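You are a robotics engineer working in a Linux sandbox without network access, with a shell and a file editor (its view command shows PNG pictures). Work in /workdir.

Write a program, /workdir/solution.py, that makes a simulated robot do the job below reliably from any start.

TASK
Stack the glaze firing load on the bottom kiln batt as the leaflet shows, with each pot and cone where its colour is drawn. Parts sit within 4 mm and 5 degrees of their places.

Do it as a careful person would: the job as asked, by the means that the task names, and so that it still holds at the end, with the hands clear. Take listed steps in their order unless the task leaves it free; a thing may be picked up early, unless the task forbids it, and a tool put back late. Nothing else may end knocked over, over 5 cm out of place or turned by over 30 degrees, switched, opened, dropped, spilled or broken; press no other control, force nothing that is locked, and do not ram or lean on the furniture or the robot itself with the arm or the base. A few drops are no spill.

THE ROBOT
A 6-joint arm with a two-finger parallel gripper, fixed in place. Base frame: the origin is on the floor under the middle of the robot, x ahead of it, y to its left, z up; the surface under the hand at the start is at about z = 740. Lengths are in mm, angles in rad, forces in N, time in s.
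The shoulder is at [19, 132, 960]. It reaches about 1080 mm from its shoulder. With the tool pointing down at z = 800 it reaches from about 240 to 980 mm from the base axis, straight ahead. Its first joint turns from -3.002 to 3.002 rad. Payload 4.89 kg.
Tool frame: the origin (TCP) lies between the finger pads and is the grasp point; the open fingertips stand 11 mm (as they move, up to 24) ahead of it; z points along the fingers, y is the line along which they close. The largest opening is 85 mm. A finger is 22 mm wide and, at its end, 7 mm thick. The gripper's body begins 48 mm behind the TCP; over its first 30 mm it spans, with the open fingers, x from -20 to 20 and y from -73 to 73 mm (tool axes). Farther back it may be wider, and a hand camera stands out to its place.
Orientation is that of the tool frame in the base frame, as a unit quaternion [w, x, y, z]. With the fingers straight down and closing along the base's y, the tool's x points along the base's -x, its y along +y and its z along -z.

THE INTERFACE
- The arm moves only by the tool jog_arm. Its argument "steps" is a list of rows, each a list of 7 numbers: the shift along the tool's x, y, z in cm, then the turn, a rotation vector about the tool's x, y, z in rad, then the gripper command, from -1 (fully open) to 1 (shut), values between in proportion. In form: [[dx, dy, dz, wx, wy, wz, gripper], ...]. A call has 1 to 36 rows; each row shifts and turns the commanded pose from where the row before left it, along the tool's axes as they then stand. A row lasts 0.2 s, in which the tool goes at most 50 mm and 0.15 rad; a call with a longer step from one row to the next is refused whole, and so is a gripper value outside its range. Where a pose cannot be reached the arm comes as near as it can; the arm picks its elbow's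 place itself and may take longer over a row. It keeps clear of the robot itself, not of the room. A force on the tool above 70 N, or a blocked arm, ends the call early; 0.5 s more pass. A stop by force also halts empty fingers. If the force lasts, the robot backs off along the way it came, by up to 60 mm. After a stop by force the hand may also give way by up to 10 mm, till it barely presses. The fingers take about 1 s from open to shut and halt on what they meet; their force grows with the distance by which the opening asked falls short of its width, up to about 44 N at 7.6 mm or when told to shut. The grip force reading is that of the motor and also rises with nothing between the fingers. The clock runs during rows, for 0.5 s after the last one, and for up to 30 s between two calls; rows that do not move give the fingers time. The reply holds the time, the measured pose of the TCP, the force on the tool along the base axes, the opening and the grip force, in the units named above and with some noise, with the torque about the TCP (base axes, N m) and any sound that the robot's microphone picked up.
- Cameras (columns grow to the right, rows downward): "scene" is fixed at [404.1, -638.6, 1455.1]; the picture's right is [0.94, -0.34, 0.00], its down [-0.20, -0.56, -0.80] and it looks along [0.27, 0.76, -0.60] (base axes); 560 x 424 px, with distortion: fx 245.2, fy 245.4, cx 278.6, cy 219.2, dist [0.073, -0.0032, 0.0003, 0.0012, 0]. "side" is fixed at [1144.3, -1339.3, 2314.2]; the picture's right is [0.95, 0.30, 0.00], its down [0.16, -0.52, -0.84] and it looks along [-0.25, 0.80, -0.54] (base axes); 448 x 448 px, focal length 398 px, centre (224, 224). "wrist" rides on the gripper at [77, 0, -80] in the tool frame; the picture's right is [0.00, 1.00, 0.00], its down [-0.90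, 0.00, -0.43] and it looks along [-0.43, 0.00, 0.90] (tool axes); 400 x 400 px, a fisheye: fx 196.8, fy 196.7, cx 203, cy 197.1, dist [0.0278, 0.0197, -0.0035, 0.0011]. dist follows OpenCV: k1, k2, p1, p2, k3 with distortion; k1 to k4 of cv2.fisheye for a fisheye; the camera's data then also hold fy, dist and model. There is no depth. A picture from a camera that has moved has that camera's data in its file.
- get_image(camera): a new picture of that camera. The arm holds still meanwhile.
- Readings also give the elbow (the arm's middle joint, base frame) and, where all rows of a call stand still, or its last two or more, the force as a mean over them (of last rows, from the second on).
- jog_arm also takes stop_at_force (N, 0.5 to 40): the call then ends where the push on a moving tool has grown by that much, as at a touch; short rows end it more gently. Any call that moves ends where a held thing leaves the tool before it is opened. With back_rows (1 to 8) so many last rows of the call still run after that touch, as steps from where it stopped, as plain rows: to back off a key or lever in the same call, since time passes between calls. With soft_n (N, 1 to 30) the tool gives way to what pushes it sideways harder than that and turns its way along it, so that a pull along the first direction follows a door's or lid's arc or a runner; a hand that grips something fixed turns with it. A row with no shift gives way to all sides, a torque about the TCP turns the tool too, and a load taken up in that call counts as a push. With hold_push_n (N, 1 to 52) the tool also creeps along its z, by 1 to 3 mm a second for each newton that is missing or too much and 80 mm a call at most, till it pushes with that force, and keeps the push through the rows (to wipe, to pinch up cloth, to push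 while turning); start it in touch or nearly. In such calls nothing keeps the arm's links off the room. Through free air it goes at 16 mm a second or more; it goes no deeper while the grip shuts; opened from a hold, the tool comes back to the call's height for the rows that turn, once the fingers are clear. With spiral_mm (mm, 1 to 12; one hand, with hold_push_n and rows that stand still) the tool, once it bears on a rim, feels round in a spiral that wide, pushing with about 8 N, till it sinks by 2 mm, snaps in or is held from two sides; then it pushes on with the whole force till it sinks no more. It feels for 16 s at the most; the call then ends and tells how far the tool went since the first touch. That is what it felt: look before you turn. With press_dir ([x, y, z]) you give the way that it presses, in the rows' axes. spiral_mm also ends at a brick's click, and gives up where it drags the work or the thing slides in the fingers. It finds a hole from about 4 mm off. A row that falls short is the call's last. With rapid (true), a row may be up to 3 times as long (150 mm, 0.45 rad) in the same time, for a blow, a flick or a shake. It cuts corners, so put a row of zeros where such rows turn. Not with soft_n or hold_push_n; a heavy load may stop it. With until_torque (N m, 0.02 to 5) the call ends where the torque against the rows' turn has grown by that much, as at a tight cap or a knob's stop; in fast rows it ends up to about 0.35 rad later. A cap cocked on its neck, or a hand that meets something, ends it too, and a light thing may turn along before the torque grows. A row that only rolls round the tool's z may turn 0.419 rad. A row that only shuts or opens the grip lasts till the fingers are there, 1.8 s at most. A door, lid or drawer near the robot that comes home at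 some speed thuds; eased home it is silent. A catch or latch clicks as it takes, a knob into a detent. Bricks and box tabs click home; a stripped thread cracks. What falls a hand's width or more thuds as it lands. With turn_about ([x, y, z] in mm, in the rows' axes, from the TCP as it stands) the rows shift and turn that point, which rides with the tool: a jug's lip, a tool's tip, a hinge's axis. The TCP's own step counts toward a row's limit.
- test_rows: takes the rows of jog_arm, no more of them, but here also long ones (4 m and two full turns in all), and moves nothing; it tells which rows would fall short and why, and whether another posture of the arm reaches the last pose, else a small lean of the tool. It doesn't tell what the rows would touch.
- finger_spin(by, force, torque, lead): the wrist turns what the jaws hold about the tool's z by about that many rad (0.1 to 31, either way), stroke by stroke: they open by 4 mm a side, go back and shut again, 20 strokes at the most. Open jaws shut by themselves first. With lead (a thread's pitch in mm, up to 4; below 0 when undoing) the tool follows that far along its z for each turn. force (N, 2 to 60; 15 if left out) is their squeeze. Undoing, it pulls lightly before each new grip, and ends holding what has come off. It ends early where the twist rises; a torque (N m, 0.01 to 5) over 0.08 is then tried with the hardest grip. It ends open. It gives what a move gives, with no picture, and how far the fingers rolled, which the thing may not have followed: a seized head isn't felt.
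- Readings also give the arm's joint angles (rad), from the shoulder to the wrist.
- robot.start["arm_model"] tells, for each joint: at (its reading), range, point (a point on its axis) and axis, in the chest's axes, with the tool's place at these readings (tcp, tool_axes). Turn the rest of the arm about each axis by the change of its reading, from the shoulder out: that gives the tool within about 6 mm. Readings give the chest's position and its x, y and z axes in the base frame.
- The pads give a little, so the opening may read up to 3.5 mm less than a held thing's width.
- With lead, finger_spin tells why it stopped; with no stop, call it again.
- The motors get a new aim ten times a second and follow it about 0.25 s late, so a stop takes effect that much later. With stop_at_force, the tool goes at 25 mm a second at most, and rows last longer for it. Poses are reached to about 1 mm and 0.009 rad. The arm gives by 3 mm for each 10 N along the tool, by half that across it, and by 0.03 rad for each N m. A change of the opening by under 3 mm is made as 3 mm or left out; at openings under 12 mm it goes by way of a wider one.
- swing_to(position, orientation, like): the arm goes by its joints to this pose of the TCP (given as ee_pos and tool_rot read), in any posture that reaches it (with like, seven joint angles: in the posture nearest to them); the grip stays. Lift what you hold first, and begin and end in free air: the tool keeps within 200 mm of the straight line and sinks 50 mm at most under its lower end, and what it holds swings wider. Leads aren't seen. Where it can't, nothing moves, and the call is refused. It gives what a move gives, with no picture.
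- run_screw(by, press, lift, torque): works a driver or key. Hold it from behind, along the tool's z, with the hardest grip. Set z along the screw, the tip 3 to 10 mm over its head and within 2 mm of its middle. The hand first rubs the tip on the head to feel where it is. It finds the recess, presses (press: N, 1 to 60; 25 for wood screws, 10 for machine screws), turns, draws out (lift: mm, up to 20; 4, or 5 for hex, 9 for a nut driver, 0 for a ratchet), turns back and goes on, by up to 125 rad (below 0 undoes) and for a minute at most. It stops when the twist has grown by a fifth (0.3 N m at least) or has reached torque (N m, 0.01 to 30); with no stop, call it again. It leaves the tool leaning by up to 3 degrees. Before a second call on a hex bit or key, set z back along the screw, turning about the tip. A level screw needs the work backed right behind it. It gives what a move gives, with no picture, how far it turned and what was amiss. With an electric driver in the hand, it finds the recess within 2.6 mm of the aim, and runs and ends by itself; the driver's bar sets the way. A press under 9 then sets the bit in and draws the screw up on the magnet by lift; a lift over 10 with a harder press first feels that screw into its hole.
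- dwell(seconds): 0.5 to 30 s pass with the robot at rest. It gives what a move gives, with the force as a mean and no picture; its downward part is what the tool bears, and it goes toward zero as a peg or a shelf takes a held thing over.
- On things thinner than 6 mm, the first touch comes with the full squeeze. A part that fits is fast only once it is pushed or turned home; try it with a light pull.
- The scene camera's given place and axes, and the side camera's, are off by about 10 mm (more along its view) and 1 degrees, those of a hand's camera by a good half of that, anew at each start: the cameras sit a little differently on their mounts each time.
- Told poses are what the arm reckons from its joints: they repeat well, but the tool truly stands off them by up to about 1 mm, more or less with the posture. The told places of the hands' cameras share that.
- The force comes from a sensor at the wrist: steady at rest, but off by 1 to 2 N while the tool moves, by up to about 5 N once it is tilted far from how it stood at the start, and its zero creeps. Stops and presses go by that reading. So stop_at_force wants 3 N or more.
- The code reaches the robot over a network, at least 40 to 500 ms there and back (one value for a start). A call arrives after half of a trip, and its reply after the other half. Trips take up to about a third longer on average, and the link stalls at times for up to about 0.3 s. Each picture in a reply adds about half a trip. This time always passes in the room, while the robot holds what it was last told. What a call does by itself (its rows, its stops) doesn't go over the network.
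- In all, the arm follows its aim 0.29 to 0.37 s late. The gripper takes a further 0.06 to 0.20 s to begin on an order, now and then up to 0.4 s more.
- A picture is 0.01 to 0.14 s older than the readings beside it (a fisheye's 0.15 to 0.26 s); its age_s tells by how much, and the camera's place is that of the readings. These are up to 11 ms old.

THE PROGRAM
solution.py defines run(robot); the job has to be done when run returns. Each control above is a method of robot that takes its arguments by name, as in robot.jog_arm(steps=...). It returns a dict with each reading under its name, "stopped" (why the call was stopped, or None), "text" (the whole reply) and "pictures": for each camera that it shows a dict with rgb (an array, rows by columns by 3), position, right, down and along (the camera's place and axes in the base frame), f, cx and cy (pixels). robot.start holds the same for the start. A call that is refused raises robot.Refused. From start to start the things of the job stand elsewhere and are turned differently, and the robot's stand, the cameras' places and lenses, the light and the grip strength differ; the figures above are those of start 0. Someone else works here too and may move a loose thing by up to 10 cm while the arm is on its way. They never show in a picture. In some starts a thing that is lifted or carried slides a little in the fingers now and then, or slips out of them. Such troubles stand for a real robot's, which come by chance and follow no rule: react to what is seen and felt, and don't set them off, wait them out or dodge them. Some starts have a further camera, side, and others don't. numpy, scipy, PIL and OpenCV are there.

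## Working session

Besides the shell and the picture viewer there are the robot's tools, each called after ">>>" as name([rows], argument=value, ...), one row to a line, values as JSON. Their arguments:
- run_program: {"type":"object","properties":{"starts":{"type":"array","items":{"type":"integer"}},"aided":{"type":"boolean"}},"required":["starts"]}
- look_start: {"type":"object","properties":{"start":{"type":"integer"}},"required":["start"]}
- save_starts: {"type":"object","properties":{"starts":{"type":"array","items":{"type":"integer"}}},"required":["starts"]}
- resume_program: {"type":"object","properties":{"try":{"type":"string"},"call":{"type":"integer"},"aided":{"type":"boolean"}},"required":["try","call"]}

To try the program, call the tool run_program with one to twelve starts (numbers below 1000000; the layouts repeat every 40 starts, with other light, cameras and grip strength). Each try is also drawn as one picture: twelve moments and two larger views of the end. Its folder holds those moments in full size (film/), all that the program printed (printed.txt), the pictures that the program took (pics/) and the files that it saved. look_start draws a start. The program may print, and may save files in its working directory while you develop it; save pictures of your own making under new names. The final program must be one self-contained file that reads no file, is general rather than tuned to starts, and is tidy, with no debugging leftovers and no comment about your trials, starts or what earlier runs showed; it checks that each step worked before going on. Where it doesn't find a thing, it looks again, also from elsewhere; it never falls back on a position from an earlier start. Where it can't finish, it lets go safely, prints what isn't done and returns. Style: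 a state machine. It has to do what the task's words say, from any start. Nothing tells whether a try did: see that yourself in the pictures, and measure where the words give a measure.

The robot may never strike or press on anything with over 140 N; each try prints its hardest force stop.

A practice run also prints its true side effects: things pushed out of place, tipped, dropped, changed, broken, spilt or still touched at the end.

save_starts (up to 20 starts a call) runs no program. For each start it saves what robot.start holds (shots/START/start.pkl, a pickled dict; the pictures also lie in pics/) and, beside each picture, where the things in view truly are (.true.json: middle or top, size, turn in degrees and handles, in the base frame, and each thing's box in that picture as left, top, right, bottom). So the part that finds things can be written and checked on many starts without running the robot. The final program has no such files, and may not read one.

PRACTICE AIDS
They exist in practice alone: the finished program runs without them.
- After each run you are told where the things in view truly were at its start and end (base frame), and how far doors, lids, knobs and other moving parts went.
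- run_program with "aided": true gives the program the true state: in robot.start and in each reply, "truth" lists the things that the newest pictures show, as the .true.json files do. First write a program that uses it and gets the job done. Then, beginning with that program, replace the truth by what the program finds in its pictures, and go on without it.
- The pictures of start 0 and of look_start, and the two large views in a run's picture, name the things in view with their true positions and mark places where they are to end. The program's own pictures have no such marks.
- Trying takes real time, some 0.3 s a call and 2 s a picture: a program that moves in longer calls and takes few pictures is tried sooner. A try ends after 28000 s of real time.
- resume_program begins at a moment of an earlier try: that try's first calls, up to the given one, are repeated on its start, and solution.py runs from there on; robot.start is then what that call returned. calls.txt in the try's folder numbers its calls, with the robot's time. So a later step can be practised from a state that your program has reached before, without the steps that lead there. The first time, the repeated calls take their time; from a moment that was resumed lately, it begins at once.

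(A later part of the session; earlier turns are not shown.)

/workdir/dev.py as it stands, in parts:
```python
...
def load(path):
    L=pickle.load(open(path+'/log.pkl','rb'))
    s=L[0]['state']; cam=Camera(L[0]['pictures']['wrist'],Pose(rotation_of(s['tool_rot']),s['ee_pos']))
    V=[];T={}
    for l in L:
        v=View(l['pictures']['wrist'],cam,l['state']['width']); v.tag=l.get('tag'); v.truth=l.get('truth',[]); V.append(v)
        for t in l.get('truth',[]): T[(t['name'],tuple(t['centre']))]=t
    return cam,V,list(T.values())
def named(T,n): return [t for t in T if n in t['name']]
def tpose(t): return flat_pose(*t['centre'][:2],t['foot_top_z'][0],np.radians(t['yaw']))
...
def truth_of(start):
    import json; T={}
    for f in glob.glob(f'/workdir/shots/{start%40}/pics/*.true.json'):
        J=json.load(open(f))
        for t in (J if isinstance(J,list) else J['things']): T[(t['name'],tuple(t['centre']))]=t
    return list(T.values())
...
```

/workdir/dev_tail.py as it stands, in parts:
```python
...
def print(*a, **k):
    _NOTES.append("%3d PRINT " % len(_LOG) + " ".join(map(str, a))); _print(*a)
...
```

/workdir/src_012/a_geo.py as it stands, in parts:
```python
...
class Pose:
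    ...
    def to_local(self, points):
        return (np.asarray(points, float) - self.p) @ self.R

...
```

```bash
cd /workdir && sed -n 1,270p src/k_job.py
```

```text
from j_bench import *
# ---------------------------------------------------------------- the job

OVERVIEW_HEIGHT, OVERVIEW_REACH = 1130.0, 640.0
OVERVIEW_TURNS = np.radians([(-15, 90), (20, 90), (55, 90), (40, -90), (5, -90), (-25, -90)])
SURVEY_AIMS = [(-440, -150), (-420, -290), (-280, -290), (-290, -150), (-140, -290),
               (140, -290), (280, -290), (290, -150), (420, -290), (440, -150)]
HOVER, SIGHTING, SQUEEZE, TOUCH, PUSH = 70.0, 32.0, 7.0, 4.0, 10.0
PROBES = np.vstack([np.zeros((2, 3)), ring(1.1, 0, count=6), ring(2.1, 0, count=10)])
MOST_TROUBLES, MOST_SURVEYS, MOST_INSPECTIONS = 30, 7, 4


class State(Enum):
    OVERVIEW, CALIBRATE, READ, SURVEY, CHOOSE, LOCATE, DRAG, PICK, NUDGE, CARRY, PLACE, RELEASE, CHECK = range(13)
    INSPECT, SEEK, RECOVER, PUT_BACK, FINISH, END = range(13, 19)


class Move:
    """A part's way to its place or, without one, to a spot where it is put aside."""

    def __init__(self, part, place, grip, tool, goal):
        self.part, self.place, self.grip, self.tool, self.goal = part, place, grip, tool, goal
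        self.hold, self.former_holds, self.slides = grip.hold, [], 0
        self.short = bool(place) and stands_near(part, goal)

    @property
    def sinks(self):
        return self.place.sinks if self.place else 0.0


class Job:
    """The state machine. Each state is a method that returns the next state."""

    def __init__(self, robot):
        self.arm, self.bench, self.move = Arm(robot), None, None
        self.views, self.shunned = [], []
        self.troubles, self.surveys, self.stuck = 0, 0, 0
        self.step, self.inspections = None, []
        self.amiss, self.just_searched = None, False

    def run(self):
        state = State.OVERVIEW
        while state is not State.END:
            note("==", state.name)  #dev
            try:
                state = getattr(self, state.name.lower())()
            except Trouble as trouble:
                print(f"{state.name.lower()}: {trouble}")
                self.troubles += 1
                if state is State.FINISH:
                    state = State.END
                else:
                    state = State.RECOVER if self.troubles < MOST_TROUBLES + 4 else State.FINISH

    # ---- helpers

    @property
    def held(self):
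        return self.move.part if self.move and self.move.part.held else None

    @property
    def grip_holds(self):
        return self.arm.width > self.arm.opening + 2.0

    def check_grip(self):
        if not self.grip_holds:
            raise Trouble(f"the {self.move.part.kind.name} has left the fingers")

    def travel(self, goal, opening=None):
        """Go to a pose by a clear way; the fingers may change their opening meanwhile."""
        arm, held = self.arm, self.held
        route = find_route(arm.tool, goal, Room(self.bench.obstacles(held)), max(arm.width, opening or 0),
                           held and (held.shape, self.move.hold))
        if route is None:
            raise Trouble("there is no clear way")
        arm.opening = opening or arm.opening
        arm.follow(route)

    def look_at(self, point, distance, seen_from=(), facing=None):
        """A view of a point, or None if there is no place to look from."""
        pose = find_vantage(self.arm, point, distance, self.bench.obstacles(), seen_from, facing)
        if pose is None:
            return None
        self.travel(pose, 85)
        return self.arm.look()

    def look_round(self, point, distance, count):
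        views = []
        for _ in range(count):
            views += filter(None, [self.look_at(point, distance, [view.place.p for view in views])])
        if not views:
            raise Trouble("there is no place to look from")
        return views

    def sight_base(self, view):
        """Bring the goal up to date with where its base stands."""
        move, bench = self.move, self.bench
        if move.place:
            if not bench.track(bench.only(move.place.base), [view]):
                self.amiss = move.goal.p
                raise Trouble(f"the {move.place.base.name} isn't where it was")
            move.goal = bench.goal(move.place)

    def sight_load(self):
        """Look where the held part sits in the fingers. Returns whether it has kept its place there."""
        move, view = self.move, self.arm.look()
        self.check_grip()
        part, expected = move.part, view.tool @ move.hold
        seen = find_in_hand(part, view, [*move.former_holds, move.hold], self.bench.things(part))
        note("in hand", seen.give is FIRM, view.tool.to_local(seen.centre) - move.hold.to_world(part.shape.middle), (view.tool.R.T @ rotvec(seen.pose.R @ expected.R.T))[1] * 57.3, seen.support, seen.seen, self.arm.width)  #dev
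        if seen.give is SLID:
            move.former_holds.append(move.hold)
        part.pose, move.hold = seen.pose, view.tool.inv() @ seen.pose
        self.sight_base(view)
        snap(view, [part] + ([self.bench.only(move.place.base)] if move.place else []), self.bench.things())  #dev
        shift, swing = apart(expected, seen.pose)
        return shift < 5 and swing < 0.08

    def setting(self):
        """The tool pose that sets the held part at its goal."""
        move = self.move
        return stood_at(move.part.kind, self.arm.tool @ move.hold, move.goal) @ move.hold.inv()

    def offset(self):
        """From the goal to where the held part is."""
        return (self.arm.tool @ self.move.hold).p - self.move.goal.p

    # ---- getting to know the bench

    def overview(self):
        arm = self.arm
        arm.line(arm.tool.shifted(max(0.0, OVERVIEW_HEIGHT - arm.tool.p[2]) * UP), 1.0, 0)
        for azimuth, turn in OVERVIEW_TURNS + 0.15 * self.troubles:
            spot = (ARM_FOOT + OVERVIEW_REACH * heading(azimuth))[:2]
            arm.follow(swing(arm.tool, Pose(tool_rotation(azimuth + turn), [*spot, OVERVIEW_HEIGHT])))
            self.views.append(arm.look())
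        plates = find_plates(self.views, arm.camera)
        if plates is None:
            raise Trouble("the batt and the shelf weren't found")
        arm.camera.calibrated = True
        for view in self.views:
            view.forget()
        leaflet = find_leaflet(self.views, plates)
        if leaflet is None:
            raise Trouble("the leaflet wasn't found")
        self.bench = Bench(plates, leaflet)
        note("plates", plates[0].pose, plates[1].pose, leaflet.pose, plates[0].support, plates[1].support, leaflet.support)  #dev
        return State.CALIBRATE

    def calibrate(self):
        plates, camera = self.bench.plates(), self.arm.camera
        self.views += self.look_round(plates[0].centre, 200, 4)
        fit(plates, self.views, (4, 3, 2), others=[self.bench.leaflet], camera=camera)
        for plate in plates:
            reseat(plate, nearest_views(self.views, plate.centre, 5))
        fit(plates, self.views, (3, 2, 1.5, 1.5), others=[self.bench.leaflet], camera=camera)
        fit([self.bench.leaflet], self.views)
        camera.cast = colour_cast(plates, self.views)
        for view in self.views:
            view.forget()
        note("plates", plates[0].pose, plates[1].pose, self.bench.leaflet.pose, plates[0].support, plates[1].support, self.arm.camera.error * [1, 1, 1, 57, 57, 57], camera.cast)  #dev
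        return State.READ

    def read_spots(self, spots, half_width, seen_from):
        """The colours at spots of the leaflet, in a close view of their own."""
        leaflet = self.bench.leaflet
        for _ in range(2):
            view = self.look_at(leaflet.pose.to_world((*np.mean(spots, 0), 0)), 200, seen_from, leaflet.pose.R[:, 2])
            if view:
                seen_from.append(view.place.p)
                page = Body(LEAFLET, leaflet.pose, NEARLY)
                fit([page], [view])
                snap(view, [page], [])  #dev
                colours = drawn_colours(view, page, spots, half_width)
                if colours is not None and page.support > 0.3:
                    return colours
        raise Trouble("the leaflet can't be seen well")

    def read(self):
        lower_eyes, upper_eyes = [], []
        for _ in range(3):
            lower = self.read_spots(DRAWN_LOWER_POTS, 3.0, lower_eyes)
            upper = self.read_spots(DRAWN_UPPER_POTS + DRAWN_CONES, 0.7, upper_eyes)
            pots, cones = name_pots(np.vstack([lower, upper[:2]]), self.arm.camera.cast), name_cones(upper[2:])
            note("read", pots, cones, upper[2:])  #dev
            if pots and cones:
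                self.bench.places = places_for(pots, cones)
                return State.SURVEY
        raise Trouble("the leaflet's colours aren't plain")

    def survey(self):
        """Look over the whole bench; each time from a little elsewhere."""
        bench, views, first = self.bench, [], not self.bench.fixtures
        aside = (0, 130, -40, 60)[self.surveys % 4]
        self.surveys += 1
        for x, y in SURVEY_AIMS:
            point = bench.area.to_world((x + np.sign(x) * max(aside, 0), y + aside, BOARD_Z))
            views += filter(None, [self.look_at(point, 270, [view.place.p for view in views[-2:]])])
        frame, size = bench.area @ flat_pose(0, -180, 0), (1200, 720)
        if first:
            views, self.views = views + self.views, []
            fit(bench.plates(), views, others=[bench.leaflet], camera=self.arm.camera)
            note("camera", self.arm.camera.error * [1, 1, 1, 57, 57, 57], *[p.pose for p in bench.plates()])  #dev
            bench.boards = find_boards(views, frame, size, bench.things())
            bench.fixtures = [Body(BATTENS, bench.only(SHELVES).pose)]
            note("boards", *[(b.pose, b.support) for b in bench.boards])  #dev
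        else:
            frame, size = bench.area @ flat_pose(0, -50, 0), (1400, 1000)
        bench.scan(views, frame, size)
        if first:
            bench.add_rack()
        return State.CHOOSE

    def seek(self):
        """Look closely round the spot where something is amiss; over the whole bench if that doesn't clear it up."""
        bench = self.bench
        point = np.array([*self.amiss[:2], max(bench.floors(self.amiss, 0)) + 15])
        self.troubles += 1
        views = self.look_round(point, 250, 3)
        if any(plate.kind is BATTS and plate.beside(point) < 70 for plate in bench.plates()):
            bench.review(views)
        bench.scan(views, flat_pose(*point[:2], 0), (380, 380))
        self.amiss, self.just_searched = None, True
        return State.SURVEY if bench.lacking() and self.surveys < 4 else State.CHOOSE

    # ---- moving one part

    def choose(self):
        bench, self.move = self.bench, None
        places = bench.open_places()
        pairs = [(place, part) for place in places for part in bench.loose() if place.takes(part)]
        for place, part in pairs:
            if part.give is STANDING and sits_at(part, bench.goal(place), CLOSE_SHIFT):
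                bench.fill(place, part)
                return State.CHOOSE
        if self.troubles > MOST_TROUBLES or self.stuck > 3:
            return State.FINISH
        if (places and not pairs) or not any(plate.kind is BATTS for plate in bench.plates()):
            return State.SURVEY if self.surveys < MOST_SURVEYS else State.FINISH
        before, self.step = self.step, places[0].step if places else DONE
        if self.step in (SHELF_STEP, DONE) and self.step != before and self.inspections.count(self.step) < MOST_INSPECTIONS:
            return State.INSPECT
        if not places:
            return State.FINISH
        pairs.sort(key=lambda pair: self.urgency(*pair))
        blockers = [bench.blockers(part, bench.goal(place)) for place, part in pairs]
        self.move = (self.direct_move([pair for pair, others in zip(pairs, blockers) if not others])
                     or (self.move_aside(blockers[0][0]) if blockers[0] else self.move_aside(*pairs[0][::-1])))
        self.stuck = 0 if self.move else self.stuck + 1
        if not self.move:
            self.amiss = pairs[0][1].centre
            raise Trouble(f"there is no grip for {pairs[0][0]}")
        return State.LOCATE

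    def urgency(self, place, part):
        """Parts that lie on the batt come first, then upright ones, and of those the nearest."""
        on_batt = self.bench.only(BATTS).beside(part.centre) < 0
        return not on_batt, part.pose.tilt > 0.7, np.linalg.norm(part.pose.p - self.bench.goal(place).p)

    def direct_move(self, pairs):
        """An easy move of one of the parts to its place, else the least hard one, else None."""
        bench, best = self.bench, (np.inf, None)
        for place, part in pairs:
            cost, *plan = plan_move(part, [(0.0, bench.goal(place))], grips_for(part.kind), bench.obstacles(part),
                                    self.shunned)
            note("plan", place, part.pose, cost, plan[0] and (*plan[0].sort[0][1:], *plan[0].sort[1:], joints_for(plan[1])))  #dev
            best = min(best, (cost, (part, place, *plan)), key=cost_of)
            if cost < 5:
                break
        return best[1] and Move(*best[1])
```

```bash
cd /workdir && sed -n 270,530p src/k_job.py
```

```text
        return best[1] and Move(*best[1])

    def move_aside(self, part, place=None):
        """A move that gets a part out of the way, or to a spot from which it can go to its place. Else None."""
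        others, grips = self.bench.obstacles(part), grips_for(part.kind)
        goals = [(plan_move(part.copy(pose), [(0.0, self.bench.goal(place))], grips, others)[0] if place else 0.0, pose)
                 for pose in self.bench.resting_poses(part)]
        goals = [(min(cost, 20.0), pose) for cost, pose in goals]
        cost, *plan = plan_move(part, goals, grips + rough_grips_for(part.kind), others, self.shunned)
        note("plan aside", part.kind.name, cost, plan[0] and (*plan[0].sort[0][1:], *plan[0].sort[1:], plan[0].rough, plan[0].opening, joints_for(plan[1]), plan[2]))  #dev
        if cost == np.inf and part.kind is HOLDERS and part.pose.tilt < 0.1:
            cost, *plan = plan_drag(part, others)
            note("plan drag", cost, plan[0] and (plan[0].spot, plan[1], joints_for(plan[1]), plan[2]))  #dev
        return Move(part, None, *plan) if cost < np.inf else None

    def locate(self):
        """From above the part, see that it and its neighbours are still there, and aim exactly."""
        move, bench = self.move, self.bench
        part, hover = move.part, move.tool.shifted(HOVER * UP)
        self.amiss = part.centre
        self.travel(hover, 85 if Room(bench.obstacles()).tightness(hover, 85) < 2 else move.grip.opening)
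        view = self.arm.look()
        seen = settle(part.copy(give=standing_give(part)), [view], bench.things(part))
        found = seen.support > 0.35 and np.linalg.norm(seen.centre - part.centre) < 5
        shares = [colour_inside(other, [view], bench.things(other)) for other in bench.loose()
                  if np.linalg.norm(other.centre - part.centre) < 170]
        moved = any(len(share) > 25 and np.mean(share) < 0.15 for share in shares)
        note("locate", seen.centre - part.centre, seen.support, seen.match, seen.seen, [np.mean(s) for s in shares if len(s) > 25])  #dev
        snap(view, [seen], bench.things(part))  #dev
        if (moved or not found) and not (self.just_searched and seen.support > 0.2):
            return State.SEEK
        if found:
            pose = stood_at(part.kind, part.pose, seen.pose)
            move.tool, part.pose = pose @ part.pose.inv() @ move.tool, pose
        if move.short:
            self.sight_base(view)
        self.just_searched = False
        return State.DRAG if isinstance(move.grip, Hook) else State.PICK

    def drag(self):
        """Hook the shut fingertips into a hole of a holder that is too far for a grip, and draw it nearer."""
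        move, arm = self.move, self.arm
        arm.set_opening(move.grip.opening)
        arm.line(move.tool.shifted((HOVER - 10) * UP), still=1)
        arm.feel([move.tool.shifted((HOVER - 20) * UP), move.tool.shifted(-2 * UP)], TOUCH, 10)
        note("hooked", move.tool.inv() @ arm.tool, arm.tool.p - move.tool.p, arm.force)  #dev
        if arm.tool.p[2] > move.tool.p[2] + 6:
            raise Trouble("the fingertips didn't get down to the holder")
        draw = move.goal.to_world(move.grip.spot) - move.part.pose.to_world(move.grip.spot)
        arm.feel([arm.tool.shifted(draw)], PUSH)
        note("dragged", bool(arm.stopped), arm.tool.p - move.tool.p, arm.force)  #dev
        move.part.pose, self.amiss = move.goal, move.goal.p
        arm.line(arm.tool.shifted(HOVER * UP), still=0)
        return State.SEEK

    def pick(self):
        move, arm = self.move, self.arm
        part, grip, arm.opening = move.part, move.grip, move.grip.opening
        self.shunned.append(grip)
        arm.line(move.tool.shifted((HOVER - 10) * UP), still=1)
        arm.feel([move.tool.shifted((HOVER - 20) * UP), move.tool], 6.0)
        if arm.tool.p[2] > move.tool.p[2] + 3:
            raise Trouble(f"the hand didn't get down to the {part.kind.name}")
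        arm.set_opening(grip.width - SQUEEZE)
        note("gripped", move.tool.inv() @ arm.tool, arm.force, arm.width, arm.grip_force)  #dev
        if part.kind is CONES and not grip.rough:
            self.square_up()
        if not self.grip_holds:
            self.bench.empty_spots.append(part.centre)
        if not self.grip_holds or arm.width > (grip.opening - 4 if grip.rough else grip.width + 2.5):
            raise Trouble(f"the fingers shut to {arm.width:.0f} mm on the {part.kind.name}")
        move.hold = grip.hold.shifted(arm.tool.to_local(move.tool.p) * [1, 0, 1])
        if move.short:
            self.shunned.pop()
            return State.NUDGE
        if arm.feel([arm.tool.shifted(20 * UP)], 20.0) and self.grip_holds:
            arm.feel([move.tool], TOUCH)
            raise Trouble(f"the {part.kind.name} is caught")
        part.held, self.amiss = True, None
        self.shunned.pop()
        self.check_grip()
        arm.line(arm.tool.shifted((HOVER - 20) * UP), still=0)
        return State.CARRY

    def square_up(self):
        """A cone that is caught by two edges reads too wide; turn the fingers till a pad lies flat on it."""
        move, arm, way = self.move, self.arm, 1
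        for _ in range(4):
            width, pose = arm.width, move.part.pose
            twist = np.pi / 6 - np.arccos(min(width / CONE_SIDE, 1))
            if twist < 0.045 or width > CONE_SIDE + 1:
                return
            move.part.pose = pose @ flat_pose(0, 0, 0, way * twist)
            move.tool = move.part.pose @ pose.inv() @ move.tool
            arm.set_opening(move.grip.width + 7)
            arm.feel([move.tool], 6.0)
            arm.set_opening(move.grip.width - SQUEEZE)
            note("squared", way * twist * 57.3, arm.width)  #dev
            way = way if arm.width < width else -way

    def nudge(self):
        """Slide a part that stands close to its place into it, with what it bears."""
        for _ in range(3):
            tool = self.setting().shifted(0.5 * UP)
            if np.linalg.norm(self.offset()[:2]) < 0.45 and apart(self.arm.tool, tool)[1] < 0.012:
                break
            self.arm.feel([tool], TOUCH, 20)
        note("nudged", self.offset())  #dev
        return State.RELEASE

    def carry(self):
        move = self.move
        _, tool = best_setting(move.part.kind, move.goal, move.grip, Room(self.bench.obstacles(move.part), 2.0),
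                               move.hold, self.arm.joints[5])
        if tool is None:
            raise Trouble(f"the {move.part.kind.name} can't be set down in this grip")
        self.check_grip()
        self.travel(tool.shifted((move.sinks + (60 if move.grip.slant else SIGHTING)) * UP))
        self.check_grip()
        return State.PLACE

    def place(self):
        move, arm = self.move, self.arm
        if not (move.grip.slant or self.sight_load()) and move.slides < 3:
            move.slides += 1
            return State.CARRY
        if move.sinks > 7:
            self.insert()
            return State.RELEASE
        tool = self.setting()
        arm.feel([tool.shifted(rise * UP) for rise in (move.sinks + 18, move.sinks + 6, -6)], TOUCH, 10)
        note("touch", bool(arm.stopped), self.offset(), arm.force)  #dev
        self.check_grip()
        if self.offset()[2] > 2.5 and move.slides < 2:
            move.slides += 1
            arm.line(arm.tool.shifted(12 * UP))
            return State.PLACE
        if self.offset()[2] > 10 and not move.grip.slant:
            raise Trouble(f"the {move.part.kind.name} met something on its way down")
        return State.RELEASE

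    def release(self):
        move, arm = self.move, self.arm
        pose = arm.tool @ move.hold
        arm.set_opening(move.grip.opening if move.grip.rough else move.grip.width + LET_GO)
        self.bench.shift(move.part, pose.shifted((move.goal.p[2] - pose.p[2]) * UP))
        move.part.held, self.amiss = False, move.part.centre
        arm.line(arm.tool.shifted(HOVER * UP))
        return State.CHECK

    def insert(self):
        """Lower the part into or over its seat; where it meets the rim, look again and probe round the spot."""
        move, arm = self.move, self.arm
        for index, probe in enumerate(PROBES):
            if index < 2 or index % 6 == 2:
                arm.line(self.setting().shifted((move.sinks + (SIGHTING if index in (1, 8) else 6)) * UP))
                self.sight_load()
                if apart(arm.tool, self.setting())[1] > 0.012:
                    arm.line(self.setting().shifted((move.sinks + 6) * UP), still=1)
            for _ in range(3):
                shift = probe + (move.sinks + 3) * UP - self.offset()
                if np.linalg.norm(shift[:2]) < 0.45:
                    break
                arm.jog([arm.tool.shifted(max(shift[2], 0) * UP), arm.tool.shifted(shift)], 1)
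            arm.feel([arm.tool.shifted(-(self.offset()[2] + 5) * UP)], TOUCH if move.part.kind is CONES else PUSH, 30)
            note("probe", index, bool(arm.stopped), self.offset(), arm.force)  #dev
            self.check_grip()
            if self.offset()[2] < 0.42 * move.sinks:
                return
            arm.jog([arm.tool.shifted(max(2.0, move.sinks + 3 - self.offset()[2]) * UP)])
        raise Trouble(f"the {move.part.kind.name} doesn't go home")

    def check(self):
        """See that the part that was let go stands where it should."""
        move, bench = self.move, self.bench
        part, view = move.part, self.arm.look()
        self.sight_base(view)
        seen = settle(part.copy(stood_at(part.kind, part.pose, move.goal), STANDING), [view], bench.things(part))
        note("check", move.goal.inv() @ seen.pose, seen.support, seen.seen)  #dev
        snap(view, [seen], bench.things(part))  #dev
        if seen.support < 0.35:
            return State.SEEK
        part.pose, part.give, self.amiss = seen.pose, STANDING if seen.pose.tilt < 0.1 else LOOSE, None
        if move.place:
            move.place.tries += 1
            if sits_at(part, move.goal, move.place.tolerance):
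                bench.fill(move.place, part)
                return State.CHOOSE
        self.troubles += 1 if move.place else 0.5
        return State.CHOOSE

    def inspect(self):
        """Look the load over, before the shelf hides its lower level and at the end."""
        self.inspections.append(self.step)
        self.amiss = self.bench.only(BATTS).centre + (20 if self.step == SHELF_STEP else 95) * UP
        if not self.bench.review(self.look_round(self.amiss, 220, 3)):
            return State.SEEK
        self.amiss = None
        return State.CHOOSE

    # ---- when things go wrong, and the end

    def recover(self):
        """Get the hand free and clear, then look at what is amiss."""
        arm, move, held = self.arm, self.move, self.held
        if not (self.bench and self.bench.places):
            return State.FINISH if self.troubles > 3 else State.READ if self.bench else State.OVERVIEW
        if held and self.grip_holds:
            arm.line(arm.tool.shifted(20 * UP), still=0)
            if move.place:
                self.shunned.append(move.grip)
                held.pose, self.step = arm.tool @ move.hold, None
                room = Room(self.bench.obstacles(held))
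                for goal in self.bench.resting_poses(held):
                    if best_setting(held.kind, goal, move.grip, room, move.hold)[1] is not None:
                        move.place, move.goal = None, goal
                        return State.CARRY
            return State.PUT_BACK
        if held:
            self.amiss = arm.tool.p
            self.bench.forget(held)
        self.move = None
        if move:
            arm.set_opening(max(arm.opening, move.grip.opening))
            arm.line(arm.tool.shifted(np.clip(move.tool.p[2] + HOVER - arm.tool.p[2], 25, HOVER) * UP), still=0)
        return State.CHOOSE if self.amiss is None else State.SEEK

    def put_back(self):
        """Set the held part down where it came from."""
        arm, move = self.arm, self.move
        self.travel(move.tool.shifted(40 * UP))
        arm.feel([move.tool.shifted(-3 * UP)], TOUCH, 15)
        move.part.pose = arm.tool @ move.hold
        arm.set_opening(move.grip.opening)
        move.part.held, self.amiss = False, move.part.centre
        arm.line(arm.tool.shifted(HOVER * UP), still=0)
        return State.SEEK

    def finish(self):
        """Say what isn't done, let go of what may still be held, and take the hand clear."""
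        arm, places = self.arm, self.bench.places if self.bench else []
        for place in places:
            if not place.part:
                print("Not done:", place)
        if not places:
            print("Not done: nothing was stacked.")
        if self.held:
            arm.feel([Pose(arm.tool.R, [*arm.tool.p[:2], TABLE_Z])], TOUCH)
            arm.set_opening(self.move.grip.opening)
        arm.line(raised(arm.tool, OVERVIEW_HEIGHT - 80) or arm.tool, 1.0)
        if places and all(place.part for place in places):
            print("The load is stacked.")
        return State.END


def run(robot):
    Job(robot).run()
```

```bash
cd /workdir && ls; ls runs; cat dev.py; cat ed.py; cat snaps.py; cat n.sh
```

```text
ba0.py
base.py
build.py
cal0.npy
calls.py
cam.py
collect_run.py
collect_tail.py
colours.pkl
colours2.pkl
dev.py
dev_tail.py
e1.py
e2.py
e3.py
e4.py
e5.py
ed.py
lay.py
leaf0.pkl
mkset.py
mkstates.py
n.sh
pics
rp.py
runs
shots
snaps.py
solution.py
src
src_009
src_011
src_012
start0
stats.py
t.py
t_far.py
t_feas.py
t_gap.py
t_hand.py
t_lean.py
t_model.py
t_search.py
th.py
v
002_start1
004_start0
005_start0
006_start44
006_start45
006_start53
006_start58
007_start0
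007_start112
007_start82
007_start84
007_start85
007_start89
007_start95
007_start98
008_start0
009_start0
009_start1
009_start2
009_start3
009_start5
009_start6
010_start13
010_start18
010_start21
010_start22
010_start26
010_start27
010_start29
010_start3
010_start4
010_start5
010_start6
010_start9
011_start13
011_start18
011_start21
011_start22
011_start26
011_start27
011_start4
011_start9
012_start13
012_start15
012_start21
012_start26
012_start3
012_start36
012_start5
012_start9
013_start138
013_start48
013_start51
013_start61
013_start62
013_start66
013_start76
013_start78
import sys,pickle,glob,os,time; sys.path.insert(0,'/workdir/src')
import importlib
for f in sorted(glob.glob('/workdir/src/[a-j]_*.py')):
    globals().update(vars(importlib.import_module(os.path.basename(f)[:-3])))
np.set_printoptions(suppress=True,linewidth=200)
def load(path):
    L=pickle.load(open(path+'/log.pkl','rb'))
    s=L[0]['state']; cam=Camera(L[0]['pictures']['wrist'],Pose(rotation_of(s['tool_rot']),s['ee_pos']))
    V=[];T={}
    for l in L:
        v=View(l['pictures']['wrist'],cam,l['state']['width']); v.tag=l.get('tag'); v.truth=l.get('truth',[]); V.append(v)
        for t in l.get('truth',[]): T[(t['name'],tuple(t['centre']))]=t
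    return cam,V,list(T.values())
def named(T,n): return [t for t in T if n in t['name']]
def tpose(t): return flat_pose(*t['centre'][:2],t['foot_top_z'][0],np.radians(t['yaw']))
def overlay(v,bodies,zoom=3,centre=None,half=None,others=()):
    im=cv2.resize(v.rgb.astype(np.uint8)[:,:,::-1],None,fx=zoom,fy=zoom,interpolation=cv2.INTER_CUBIC).copy()
    m=cv2.resize(v.clear.astype(np.float32),None,fx=zoom,fy=zoom); cs,_=cv2.findContours((m>.5).astype(np.uint8),cv2.RETR_LIST,cv2.CHAIN_APPROX_NONE); cv2.drawContours(im,cs,-1,(255,255,0),1)
    for b in bodies:
        _,px,_,k=visible_contour(b,v,[o for o in [*bodies,*others] if o is not b])
        for p,kk in zip((px+.5)*zoom-.5,k): cv2.circle(im,tuple((p*16).round().astype(int)),12,[(0,0,255),(255,0,255),(0,200,0)][kk],-1,cv2.LINE_AA,4)
    if centre is not None:
        c=((v.pixels(np.asarray(centre,float))+.5)*zoom).astype(int); h=int(half*zoom)
        im=cv2.copyMakeBorder(im,2000,2000,2000,2000,cv2.BORDER_CONSTANT)[c[1]-h+2000:c[1]+h+2000,c[0]-h+2000:c[0]+h+2000]
    return im
def sheet(ims,n,name='v/a.png'):
    ims=list(ims)
    while len(ims)%n: ims.append(np.zeros_like(ims[0]))
    cv2.imwrite(name,np.vstack([np.hstack(ims[i:i+n]) for i in range(0,len(ims),n)]))
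RUNS=sorted(glob.glob('/workdir/runs/007_*'))+sorted(glob.glob('/workdir/runs/006_*'))
def calibrated(r):
    cam,V,T=load(r)
    b=Body(BATT,tpose(named(T,'batt')[0]),LEVEL); s=Body(SHELF,tpose(named(T,'shelf')[0]),LEVEL*[1,1,100,1,1,1])
    fit([b,s],V,(10,8,6,4,3,2,1.5,1.5),camera=cam); cam.calibrated=True
    for v in V: v.forget()
    return cam,V,T,b,s

def setup(r):
    cam,V,T=load(r); O=[v for v in V if v.tag=='over']
    P=find_plates(O,cam); cam.calibrated=True
    for v in V: v.forget()
    fit(P,V,(3,2,1.5,1.5),camera=cam)
    L=find_leaflet(O,P)
    return cam,V,T,P,L
def F(x,n=1): return np.round(np.asarray(x,float),n).tolist()
KINDS={k.name:k for k in(BATTS,SHELVES,SETTERS,POTS,PROPS,HOLDERS,CONES)}
def dataset(name):
    r=glob.glob('/workdir/runs/'+name)[0]; st,L,*rest=pickle.load(open(r+'/log.pkl','rb'))
    D=pickle.load(open(r+'/set.pkl','rb')) if os.path.exists(r+'/set.pkl') else rest[1]
    cam=Camera(st['pictures']['wrist'],Pose(rotation_of(st['tool_rot']),st['ee_pos'])); cam.told_mount=Pose(*D['mount']); cam.correct(D['error']); cam.calibrated=True
    leaflet=Body(LEAFLET,Pose(*D['leaflet']),LEVEL,'white'); V=[]
    for k in D['looks']:
        o=L[k['call']-1][2]; v=View(o['pictures']['wrist'],cam,k['width']); v.call,v.state,v.truth=k['call'],k['state'],o.get('truth',[]); v.parts=[]; v.part=None; v.leaflet=leaflet
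        for n,c,p,held,placed,mine in k['parts']:
            q=Part(KINDS[n],c,Pose(*p)); q.held,q.placed=held,placed; v.parts.append(q)
            if mine: v.part=q
        v.goal=k['goal'] and Pose(*k['goal']); V.append(v)
    return cam,V
def of(v,kind): return next(p for p in v.parts if p.kind is kind)
def rest(v,p): return [q for q in v.parts if q is not p]+[v.leaflet]
import builtins
def _f(x):
    if isinstance(x, Pose): return "<%.1f %.1f %.1f y%.0f t%.0f>" % (*x.p, np.degrees(x.yaw), np.degrees(x.tilt))
    if isinstance(x, (float, np.floating)): return "%.2f" % x
    if isinstance(x, np.ndarray): return "[" + " ".join(_f(v) for v in x) + "]"
    if isinstance(x, (tuple, list)): return "(" + " ".join(_f(v) for v in x) + ")"
    return str(x)
builtins.note=lambda *a: os.environ.get('LOUD') and print(*map(_f,a),flush=True)
def truth_of(start):
    import json; T={}
    for f in glob.glob(f'/workdir/shots/{start%40}/pics/*.true.json'):
        J=json.load(open(f))
        for t in (J if isinstance(J,list) else J['things']): T[(t['name'],tuple(t['centre']))]=t
    return list(T.values())
def from_pics(name,first=0,last=10**9,widths=85):
    import json
    V=[];cam=None
    for f in sorted(glob.glob(f'/workdir/runs/{name}/pics/*_wrist.json')):
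        J=json.load(open(f)); J['rgb']=cv2.imread(f[:-4]+'png')[:,:,::-1]; n=int(os.path.basename(f)[:3])
        if cam is None: cam=Camera(J,Pose(rotation_of([0,0,1,0]),np.array(J['position'])-rotation_of([0,0,1,0])@[77,0,-80]))
        elif first<=n<=last: V.append(View(J,cam,widths))
    return cam,V
from functools import lru_cache
@lru_cache(None)
def rundata(name):
    r='/workdir/runs/'+name; st,L,_=pickle.load(open(r+'/log.pkl','rb')); return st,L,pickle.load(open(r+'/states.pkl','rb'))
def bench_at(name,call,state=None):
    st,L,S=rundata(name); c,n,D=[s for s in S if s[0]<=call and state in(None,s[1])][-1]
    B=Bench([],Body(LEAFLET,Pose(*D['leaflet']),LEVEL,'white')); B.places=places_for(['blue','yellow','teal','pink','green'],['red','white','grey']); B.mine=None
    B.boards=[Body(BOARD,Pose(*p),LEVEL,'board') for p in D['boards']]; B.fixtures=[Body(RACK if r else BATTENS,Pose(*p)) for r,p in D['fixtures']]
    for k,col,p,held,i,mine,standing in D['parts']:
        q=Part(KINDS[k],col,Pose(*p),STANDING if standing else LOOSE); q.held=held; B.parts.append(q)
        if i is not None: B.places[i].part=q
        if mine: B.mine=q
    for pl in B.places:
        if pl.part: pl.seat=B.only(pl.base).pose.inv()@pl.part.pose
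    cam=Camera(st['pictures']['wrist'],Pose(rotation_of(st['tool_rot']),st['ee_pos'])); cam.told_mount=Pose(*D['mount']); cam.correct(D['error']); cam.calibrated=True; cam.cast=D['cast']
    B.cam,B.name,B.D=cam,name,D
    return B
def views_at(B,a,b):
    L=rundata(B.name)[1]; V=[]
    for i in range(a,b+1):
        if L[i-1][0]=='get_image':
            w=next(L[j][2]['width'] for j in range(i-2,-1,-1) if L[j][0]!='get_image'); v=View(L[i-1][2]['pictures']['wrist'],B.cam,w); v.call=i; v.truth=L[i-1][2].get('truth',[]); V.append(v)
    return V
def true_at(name,call,what):
    return [(t['name'],t['centre'],t['yaw'],t['tilt']) for t in rundata(name)[1][call-1][2].get('truth',[]) if what in t['name']]
def sub(f,a,b):
    f='/workdir/src/'+f.removesuffix('.py')+'.py' if '/' not in f else f
    s=open(f).read(); assert s.count(a)>=1,(f,a); open(f,'w').write(s.replace(a,b))
def between(f,a,b,new):
    f='/workdir/src/'+f.removesuffix('.py')+'.py' if '/' not in f else f
    s=open(f).read(); i=s.index(a); j=s.index(b,i+1) if b else len(s); open(f,'w').write(s[:i]+new+s[j:])
import sys,pickle,cv2,numpy as np,glob
r=glob.glob('/workdir/runs/'+sys.argv[1])[0]
_,L,S=pickle.load(open(r+'/log.pkl','rb'))
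S={n:b for n,b in S}
crop=None; n=3; names=[]
for a in sys.argv[2:]:
    if a.startswith('c'): crop=list(map(int,a[1:].split(',')))
    elif a.startswith('n'): n=int(a[1:])
    else: names.append(int(a))
ims=[]
for k in names:
    if 's%03d'%k in S: im=cv2.imdecode(S['s%03d'%k],1)
    else: im=cv2.resize(np.asarray(L[k-1][2]['pictures']['wrist']['rgb'])[:,:,::-1].astype(np.uint8),None,fx=2,fy=2,interpolation=cv2.INTER_CUBIC)
    if crop: im=im[2*crop[1]:2*crop[3],2*crop[0]:2*crop[2]].copy()
    cv2.putText(im,str(k),(5,20),0,.7,(255,255,0),2); ims.append(im)
while len(ims)%n: ims.append(ims[0]*0)
cv2.imwrite('v/a.png',np.vstack([np.hstack(ims[i:i+n]) for i in range(0,len(ims),n)]))
n () 
{ 
    grep -v "track\|candid\|== [CLP]\|outline\|recheck" runs/$1/notes.txt | awk -v a=$2 -v b=$3 '$1>=a && $1<=b' | cut -c1-170 | awk '{if($2!="PRINT")$2=""; print}' | sed 's/plan step/P/; s/ on the [a-z]*//'
}
```

```bash
cd /workdir && python - <<'E'
import json,glob
for s in range(40):
    fs=glob.glob(f'shots/{s}/pics/*scene*.true.json')
    if not fs: continue
    t=json.load(open(fs[0]))
    if s==22: print(json.dumps(t)[:2500])
    break
E
ls shots | head -50; ls shots/22/pics; python - <<'E'
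import json,glob
t=json.load(open(glob.glob('/workdir/shots/22/pics/*scene*.true.json')[0]))
print(json.dumps(t)[:3500])
E
```

```text
0
1
10
11
12
13
14
15
16
17
18
19
2
20
21
22
23
24
25
26
27
28
29
3
30
31
32
33
34
35
36
37
38
39
4
5
6
7
8
9
000_scene.json
000_scene.png
000_scene.true.json
000_side.json
000_side.png
000_side.true.json
000_wrist.json
000_wrist.png
000_wrist.true.json
{"time_s": 0.0, "things": [{"name": "bottom kiln batt", "centre": [857.0, 7.0, 750.0], "size": [220.0, 160.0, 21.0], "yaw": -95.0, "tilt": 0, "foot_top_z": [740.0, 761.0], "box": [253, 157, 326, 215]}, {"name": "kiln prop", "centre": [590.0, -427.0, 753.0], "size": [26.0, 26.0, 73.0], "yaw": 132.0, "tilt": 90, "foot_top_z": [735.0, 771.0], "box": [312, 317, 326, 352]}, {"name": "round setter", "centre": [927.0, -369.0, 754.0], "size": [51.0, 51.0, 11.0], "yaw": -126.0, "tilt": 0, "foot_top_z": [749.0, 760.0], "box": [379, 235, 398, 252]}, {"name": "kiln prop", "centre": [541.0, -256.0, 776.0], "size": [26.0, 26.0, 73.0], "yaw": 178.0, "tilt": 0, "foot_top_z": [740.0, 813.0], "box": [254, 280, 265, 299]}, {"name": "round setter", "centre": [934.0, -269.0, 754.0], "size": [51.0, 51.0, 11.0], "yaw": -21.0, "tilt": 0, "foot_top_z": [749.0, 760.0], "box": [356, 214, 373, 228]}, {"name": "kiln prop", "centre": [668.0, 40.0, 776.0], "size": [26.0, 26.0, 73.0], "yaw": 66.0, "tilt": 0, "foot_top_z": [740.0, 813.0], "box": [232, 189, 243, 208]}, {"name": "round setter", "centre": [905.0, -192.0, 754.0], "size": [51.0, 51.0, 11.0], "yaw": 90.0, "tilt": 0, "foot_top_z": [749.0, 760.0], "box": [331, 203, 347, 218]}, {"name": "blue thumb pot", "centre": [830.0, -264.0, 771.0], "size": [46.0, 45.0, 44.0], "yaw": -86.0, "tilt": 0, "foot_top_z": [749.0, 793.0], "box": [333, 223, 349, 242]}, {"name": "yellow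 thumb pot", "centre": [729.0, -346.0, 771.0], "size": [46.0, 45.0, 44.0], "yaw": 171.0, "tilt": 0, "foot_top_z": [749.0, 793.0], "box": [328, 262, 346, 283]}, {"name": "teal thumb pot", "centre": [833.0, -358.0, 771.0], "size": [46.0, 45.0, 44.0], "yaw": 147.0, "tilt": 0, "foot_top_z": [749.0, 793.0], "box": [358, 245, 376, 264]}, {"name": "pink thumb pot", "centre": [749.0, -261.0, 771.0], "size": [46.0, 45.0, 44.0], "yaw": 44.0, "tilt": 0, "foot_top_z": [749.0, 793.0], "box": [312, 238, 329, 257]}, {"name": "green thumb pot", "centre": [743.0, -192.0, 771.0], "size": [46.0, 45.0, 44.0], "yaw": 90.0, "tilt": 0, "foot_top_z": [749.0, 793.0], "box": [295, 223, 311, 242]}, {"name": "perforated shelf", "centre": [738.0, 299.0, 773.0], "size": [210.0, 150.0, 8.0], "yaw": 89.0, "tilt": 0, "foot_top_z": [769.0, 777.0], "box": [183, 126, 247, 174]}, {"name": "cone holder", "centre": [928.0, 210.0, 757.0], "size": [104.0, 28.0, 16.0], "yaw": -88.0, "tilt": 0, "foot_top_z": [749.0, 765.0], "box": [259, 134, 281, 154]}, {"name": "red firing cone", "centre": [857.0, 356.0, 779.0], "size": [16.0, 13.0, 60.0], "yaw": 89.0, "tilt": 0, "foot_top_z": [749.0, 809.0], "box": [230, 121, 235, 134]}, {"name": "white firing cone", "centre": [854.0, 236.0, 779.0], "size": [16.0, 13.0, 60.0], "yaw": 89.0, "tilt": 0, "foot_top_z": [749.0, 809.0], "box": [247, 137, 251, 150]}]}
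```

```bash
cd /workdir && export OMP_NUM_THREADS=1 OPENBLAS_NUM_THREADS=1 && python - <<'E'
from dev import *
for s in range(40):
    T=truth_of(s)
    odd=[(t['name'],t['centre'],t['tilt']) for t in T if t['tilt']>5 and 'leaf' not in t['name']]
    b=named(T,'batt')[0]; p=tpose(b)
    onb=[t['name'] for t in T if 'batt' not in t['name'] and abs(p.to_local(t['centre'])[0])<115 and abs(p.to_local(t['centre'])[1])<85]
    print(s,len(T),odd,onb)
E
source n.sh; grep -n "prop" runs/013_start62/notes.txt | cut -c1-220 | head -70
```

```text
0 16 [('round setter', [942.0, -91.0, 751.0], 14)] []
1 16 [('cone holder', [949.0, 345.0, 756.0], 12)] []
2 16 [('round setter', [952.0, -82.0, 754.0], 21)] []
3 16 [('round setter', [899.0, -52.0, 754.0], 21)] []
4 16 [('green thumb pot', [741.0, -84.0, 764.0], 61)] []
5 16 [('round setter', [924.0, -43.0, 751.0], 14), ('kiln prop', [578.0, -130.0, 753.0], 90)] []
6 16 [('round setter', [953.0, -173.0, 754.0], 21)] []
7 16 [] []
8 16 [('round setter', [952.0, -52.0, 754.0], 20)] []
9 16 [('kiln prop', [603.0, -101.0, 753.0], 90), ('round setter', [945.0, 2.0, 754.0], 21)] []
10 16 [] []
11 16 [] []
12 16 [] []
13 16 [('kiln prop', [852.0, 462.0, 753.0], 90), ('cone holder', [498.0, -95.0, 757.0], 9)] []
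14 16 [] []
15 16 [('round setter', [1003.0, -226.0, 754.0], 20)] []
16 16 [] []
17 16 [] []
18 16 [] []
19 16 [('kiln prop', [579.0, -228.0, 753.0], 90), ('round setter', [944.0, -50.0, 753.0], 18)] []
20 16 [] []
21 16 [('round setter', [809.0, -2.0, 752.0], 16)] []
22 16 [('kiln prop', [590.0, -427.0, 753.0], 90)] []
23 16 [] []
24 16 [('round setter', [953.0, -280.0, 754.0], 20)] []
25 16 [] []
26 16 [] []
27 16 [('kiln prop', [582.0, -391.0, 753.0], 90), ('round setter', [930.0, -137.0, 751.0], 13)] []
28 16 [] []
29 16 [('kiln prop', [573.0, -67.0, 753.0], 90), ('round setter', [953.0, -150.0, 754.0], 21)] []
30 16 [] []
31 16 [('round setter', [931.0, -150.0, 753.0], 19)] []
32 16 [('cone holder', [927.0, 302.0, 754.0], 32)] []
33 16 [('round setter', [952.0, -304.0, 754.0], 22), ('kiln prop', [591.0, -262.0, 753.0], 90)] []
34 16 [('round setter', [952.0, -126.0, 754.0], 22)] []
35 16 [('round setter', [953.0, -192.0, 754.0], 21)] []
36 16 [] []
37 16 [] []
38 16 [] []
39 16 [] []
28: 45  380 outline prop 98 (0.48 <539.1 -256.4 740.0 y95.1 t0.0>) (0.33 <572.8 -451.0 753.0 y140.1 t90.0>) (0.32 <666.2 38.2 740.0 y95.1 t0.0>) (0.24 <568.8 -437.7 762.0 y125.1 t90.0>)
29: 45  380 candidates white prop (<617.7 -402.5 753.3 y-48.5 t89.3> 0.45 0.89) (<667.7 39.5 740.3 y78.2 t0.0> 0.61 0.91) (<540.7 -256.0 740.5 y83.8 t0.4> 0.58 0.91) (<617.8 -402.6 753.4 y-48.4 t89.4> 0.45 0.89) (<577.0 
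30: 45  381 found white prop <667.8 39.5 740.0 y76.7 t0.0> 0.55 True
31: 45  381 found white prop <540.9 -256.2 740.0 y119.0 t0.0> 0.53 True
32: 45  381 found white prop <617.6 -402.6 753.0 y-48.3 t90.0> 0.39 True
123:118  857 recheck white prop <617.0 -404.8 746.4 y-46.9 t84.7> 0.49 120
128:118  863 outline prop 13 (0.23 <572.0 -448.6 753.0 y135.0 t90.0>) (0.21 <615.8 -401.8 749.0 y0.0 t0.0>) (0.21 <563.2 -435.1 753.0 y120.0 t90.0>) (0.17 <615.8 -341.3 753.0 y0.0 t90.0>)
129:118  863 candidates white prop (<617.0 -404.7 746.7 y-47.3 t84.9> 0.60 0.82) (<611.7 -409.1 747.7 y-45.4 t96.2> 0.28 0.70) (<578.9 -439.3 749.5 y133.0 t80.0> 0.31 0.69) (<617.0 -404.8 746.4 y-46.9 t84.7> 0.60 0.82) (
130:118  863 found white prop <568.9 -448.6 753.6 y132.4 t93.9> 0.35 False
147:131  955 plan step 4: white prop at [-88.0, -58.0] on the batt <667.8 39.5 740.0 y76.7 t0.0> 0.59 (48 14 0.00 7.00 0.00 [-0.16 0.55 1.82 2.37 1.57 1.38])
164:146 1038 plan step 4: white prop at [88.0, -58.0] on the batt <540.9 -256.2 740.0 y119.0 t0.0> 0.86 (48 14 0.00 7.00 0.28 [-0.80 0.50 1.86 2.12 1.43 -2.64])
181:164 1145 plan step 4: white prop at [0.0, 58.0] on the batt <568.9 -448.6 753.6 y132.4 t93.9> 4.38 (48 5 0.00 7.00 -1.05 [-0.64 0.85 1.45 2.18 2.15 1.79])
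218:247 PRINT place: the prop doesn't go home
234:260 1711 plan step 4: white prop at [0.0, 58.0] on the batt <673.8 -348.6 749.0 y-165.5 t0.0> 0.77 (48 14 0.00 7.00 0.00 [-0.71 0.71 1.49 2.21 1.57 -1.22])
241:268 1757 recheck white prop <673.6 -348.8 757.4 y-164.8 t0.2> 0.39 379
244:268 1763 outline prop 13 (0.35 <672.3 -350.1 749.0 y0.0 t0.0>) (0.16 <815.8 -143.1 753.0 y90.0 t90.0>) (0.15 <626.8 -335.1 753.0 y90.0 t90.0>) (0.15 <632.8 -392.1 753.0 y90.0 t90.0>)
245:268 1763 candidates white prop (<673.6 -348.8 757.4 y15.0 t0.1> 0.51 0.77) (<673.6 -348.8 757.4 y-164.8 t0.2> 0.51 0.78) (<673.6 -348.8 757.3 y-8.4 t0.1> 0.50 0.77)
260:288 1868 outline prop 113 (0.28 <673.0 -349.8 749.0 y95.1 t0.0>) (0.26 <850.9 413.2 762.0 y95.1 t90.0>) (0.26 <577.3 623.1 753.0 y110.1 t90.0>) (0.23 <872.6 406.1 753.0 y95.1 t90.0>)
261:288 1868 candidates white prop (<991.4 -174.4 786.9 y80.7 t78.5> 0.40 0.80) (<995.6 -174.9 786.5 y85.9 t80.1> 0.41 0.81) (<1099.4 747.6 767.3 y37.3 t3.6> 0.44 0.67) (<1010.5 743.7 743.2 y92.5 t65.3> 0.35 0.82) (<1006
280:308 1991 candidates white prop (<1148.4 664.6 763.8 y56.8 t6.9> 0.42 0.74) (<587.9 457.0 765.2 y-86.0 t97.3> 0.72 0.88) (<1138.4 662.4 770.0 y165.4 t12.9> 0.39 0.71)
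281:308 1991 found white prop <587.9 457.0 765.2 y-86.0 t97.3> 0.63 False
285:308 1996 plan step 4: white prop at [0.0, 58.0] on the batt <587.9 457.0 765.2 y-86.0 t97.3> 2.23 (48 5 0.00 7.00 0.70 [0.77 0.95 1.98 3.81 2.14 -2.72])
290:313 PRINT pick: the fingers shut to 19 mm on the prop
293:321 2083 recheck white prop <577.3 461.6 754.3 y-85.0 t96.9> 0.10 339
294:321 2090 outline prop 35 (0.21 <507.8 458.9 753.0 y90.0 t90.0>) (0.21 <596.5 523.7 753.0 y45.0 t90.0>) (0.20 <657.8 416.9 753.0 y90.0 t90.0>) (0.20 <578.1 626.5 753.0 y105.0 t90.0>)
295:321 2090 candidates white prop
311:341 2218 outline prop 124 (0.25 <673.0 -349.8 749.0 y95.1 t0.0>) (0.24 <1009.6 698.0 753.0 y-174.9 t90.0>) (0.23 <509.8 454.8 753.0 y95.1 t90.0>) (0.22 <1011.2 -57.4 740.0 y95.1 t0.0>)
312:341 2218 candidates white prop (<1110.4 -103.0 771.8 y76.6 t63.4> 0.42 0.73) (<1142.2 -110.4 764.4 y117.9 t2.1> 0.43 0.66) (<1088.6 701.2 770.9 y96.6 t76.6> 0.41 0.73) (<1120.1 705.2 762.0 y86.4 t4.2> 0.47 0.65) (<10
330:361 2365 outline prop 117 (0.27 <673.0 -349.8 740.0 y95.1 t0.0>) (0.24 <966.3 -396.2 753.0 y-174.9 t90.0>) (0.24 <544.3 445.4 753.0 y-174.9 t90.0>) (0.20 <667.3 -391.7 762.0 y170.1 t90.0>)
331:361 2365 candidates white prop (<1135.5 665.0 763.2 y74.0 t13.4> 0.46 0.73) (<1006.8 646.3 790.0 y98.7 t90.4> 0.28 0.70) (<1126.3 663.3 763.8 y103.7 t9.4> 0.48 0.73) (<674.0 -348.1 743.9 y93.5 t1.7> 0.44 0.54)
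351:381 2515 outline prop 123 (0.22 <969.5 306.4 749.0 y95.1 t0.0>) (0.22 <844.7 415.6 762.0 y95.1 t90.0>) (0.22 <577.3 623.1 753.0 y110.1 t90.0>) (0.21 <833.5 405.6 753.0 y95.1 t90.0>)
352:381 2515 candidates white prop (<1139.5 -209.0 768.4 y87.5 t72.7> 0.37 0.75) (<673.2 -348.5 756.5 y111.5 t0.6> 0.46 0.88) (<1182.3 -213.5 759.1 y81.6 t2.6> 0.47 0.67)
370:401 2644 candidates white prop (<1145.3 663.9 767.0 y93.0 t6.0> 0.41 0.73) (<586.6 456.7 766.2 y-86.1 t98.1> 0.70 0.88) (<1128.9 662.0 772.4 y83.8 t10.4> 0.34 0.74)
371:401 2644 found white prop <586.6 456.7 766.2 y-86.1 t98.1> 0.62 False
377:401 2650 plan step 4: white prop at [0.0, 58.0] on the batt <586.6 456.7 766.2 y-86.1 t98.1> 2.61 (48 14 0.00 7.00 0.70 [0.76 0.97 1.96 3.82 2.15 -2.73])
382:406 PRINT pick: the fingers shut to 19 mm on the prop
385:414 2723 recheck white prop <580.7 461.1 754.9 y-82.1 t94.1> 0.07 346
386:414 2729 outline prop 35 (0.22 <595.2 523.6 753.0 y45.0 t90.0>) (0.22 <656.5 416.8 753.0 y90.0 t90.0>) (0.22 <509.5 455.8 753.0 y90.0 t90.0>) (0.20 <576.8 626.4 753.0 y105.0 t90.0>)
387:414 2729 candidates white prop
390:414 PRINT Not done: step 4: white prop at [0.0, 58.0] on the batt
```

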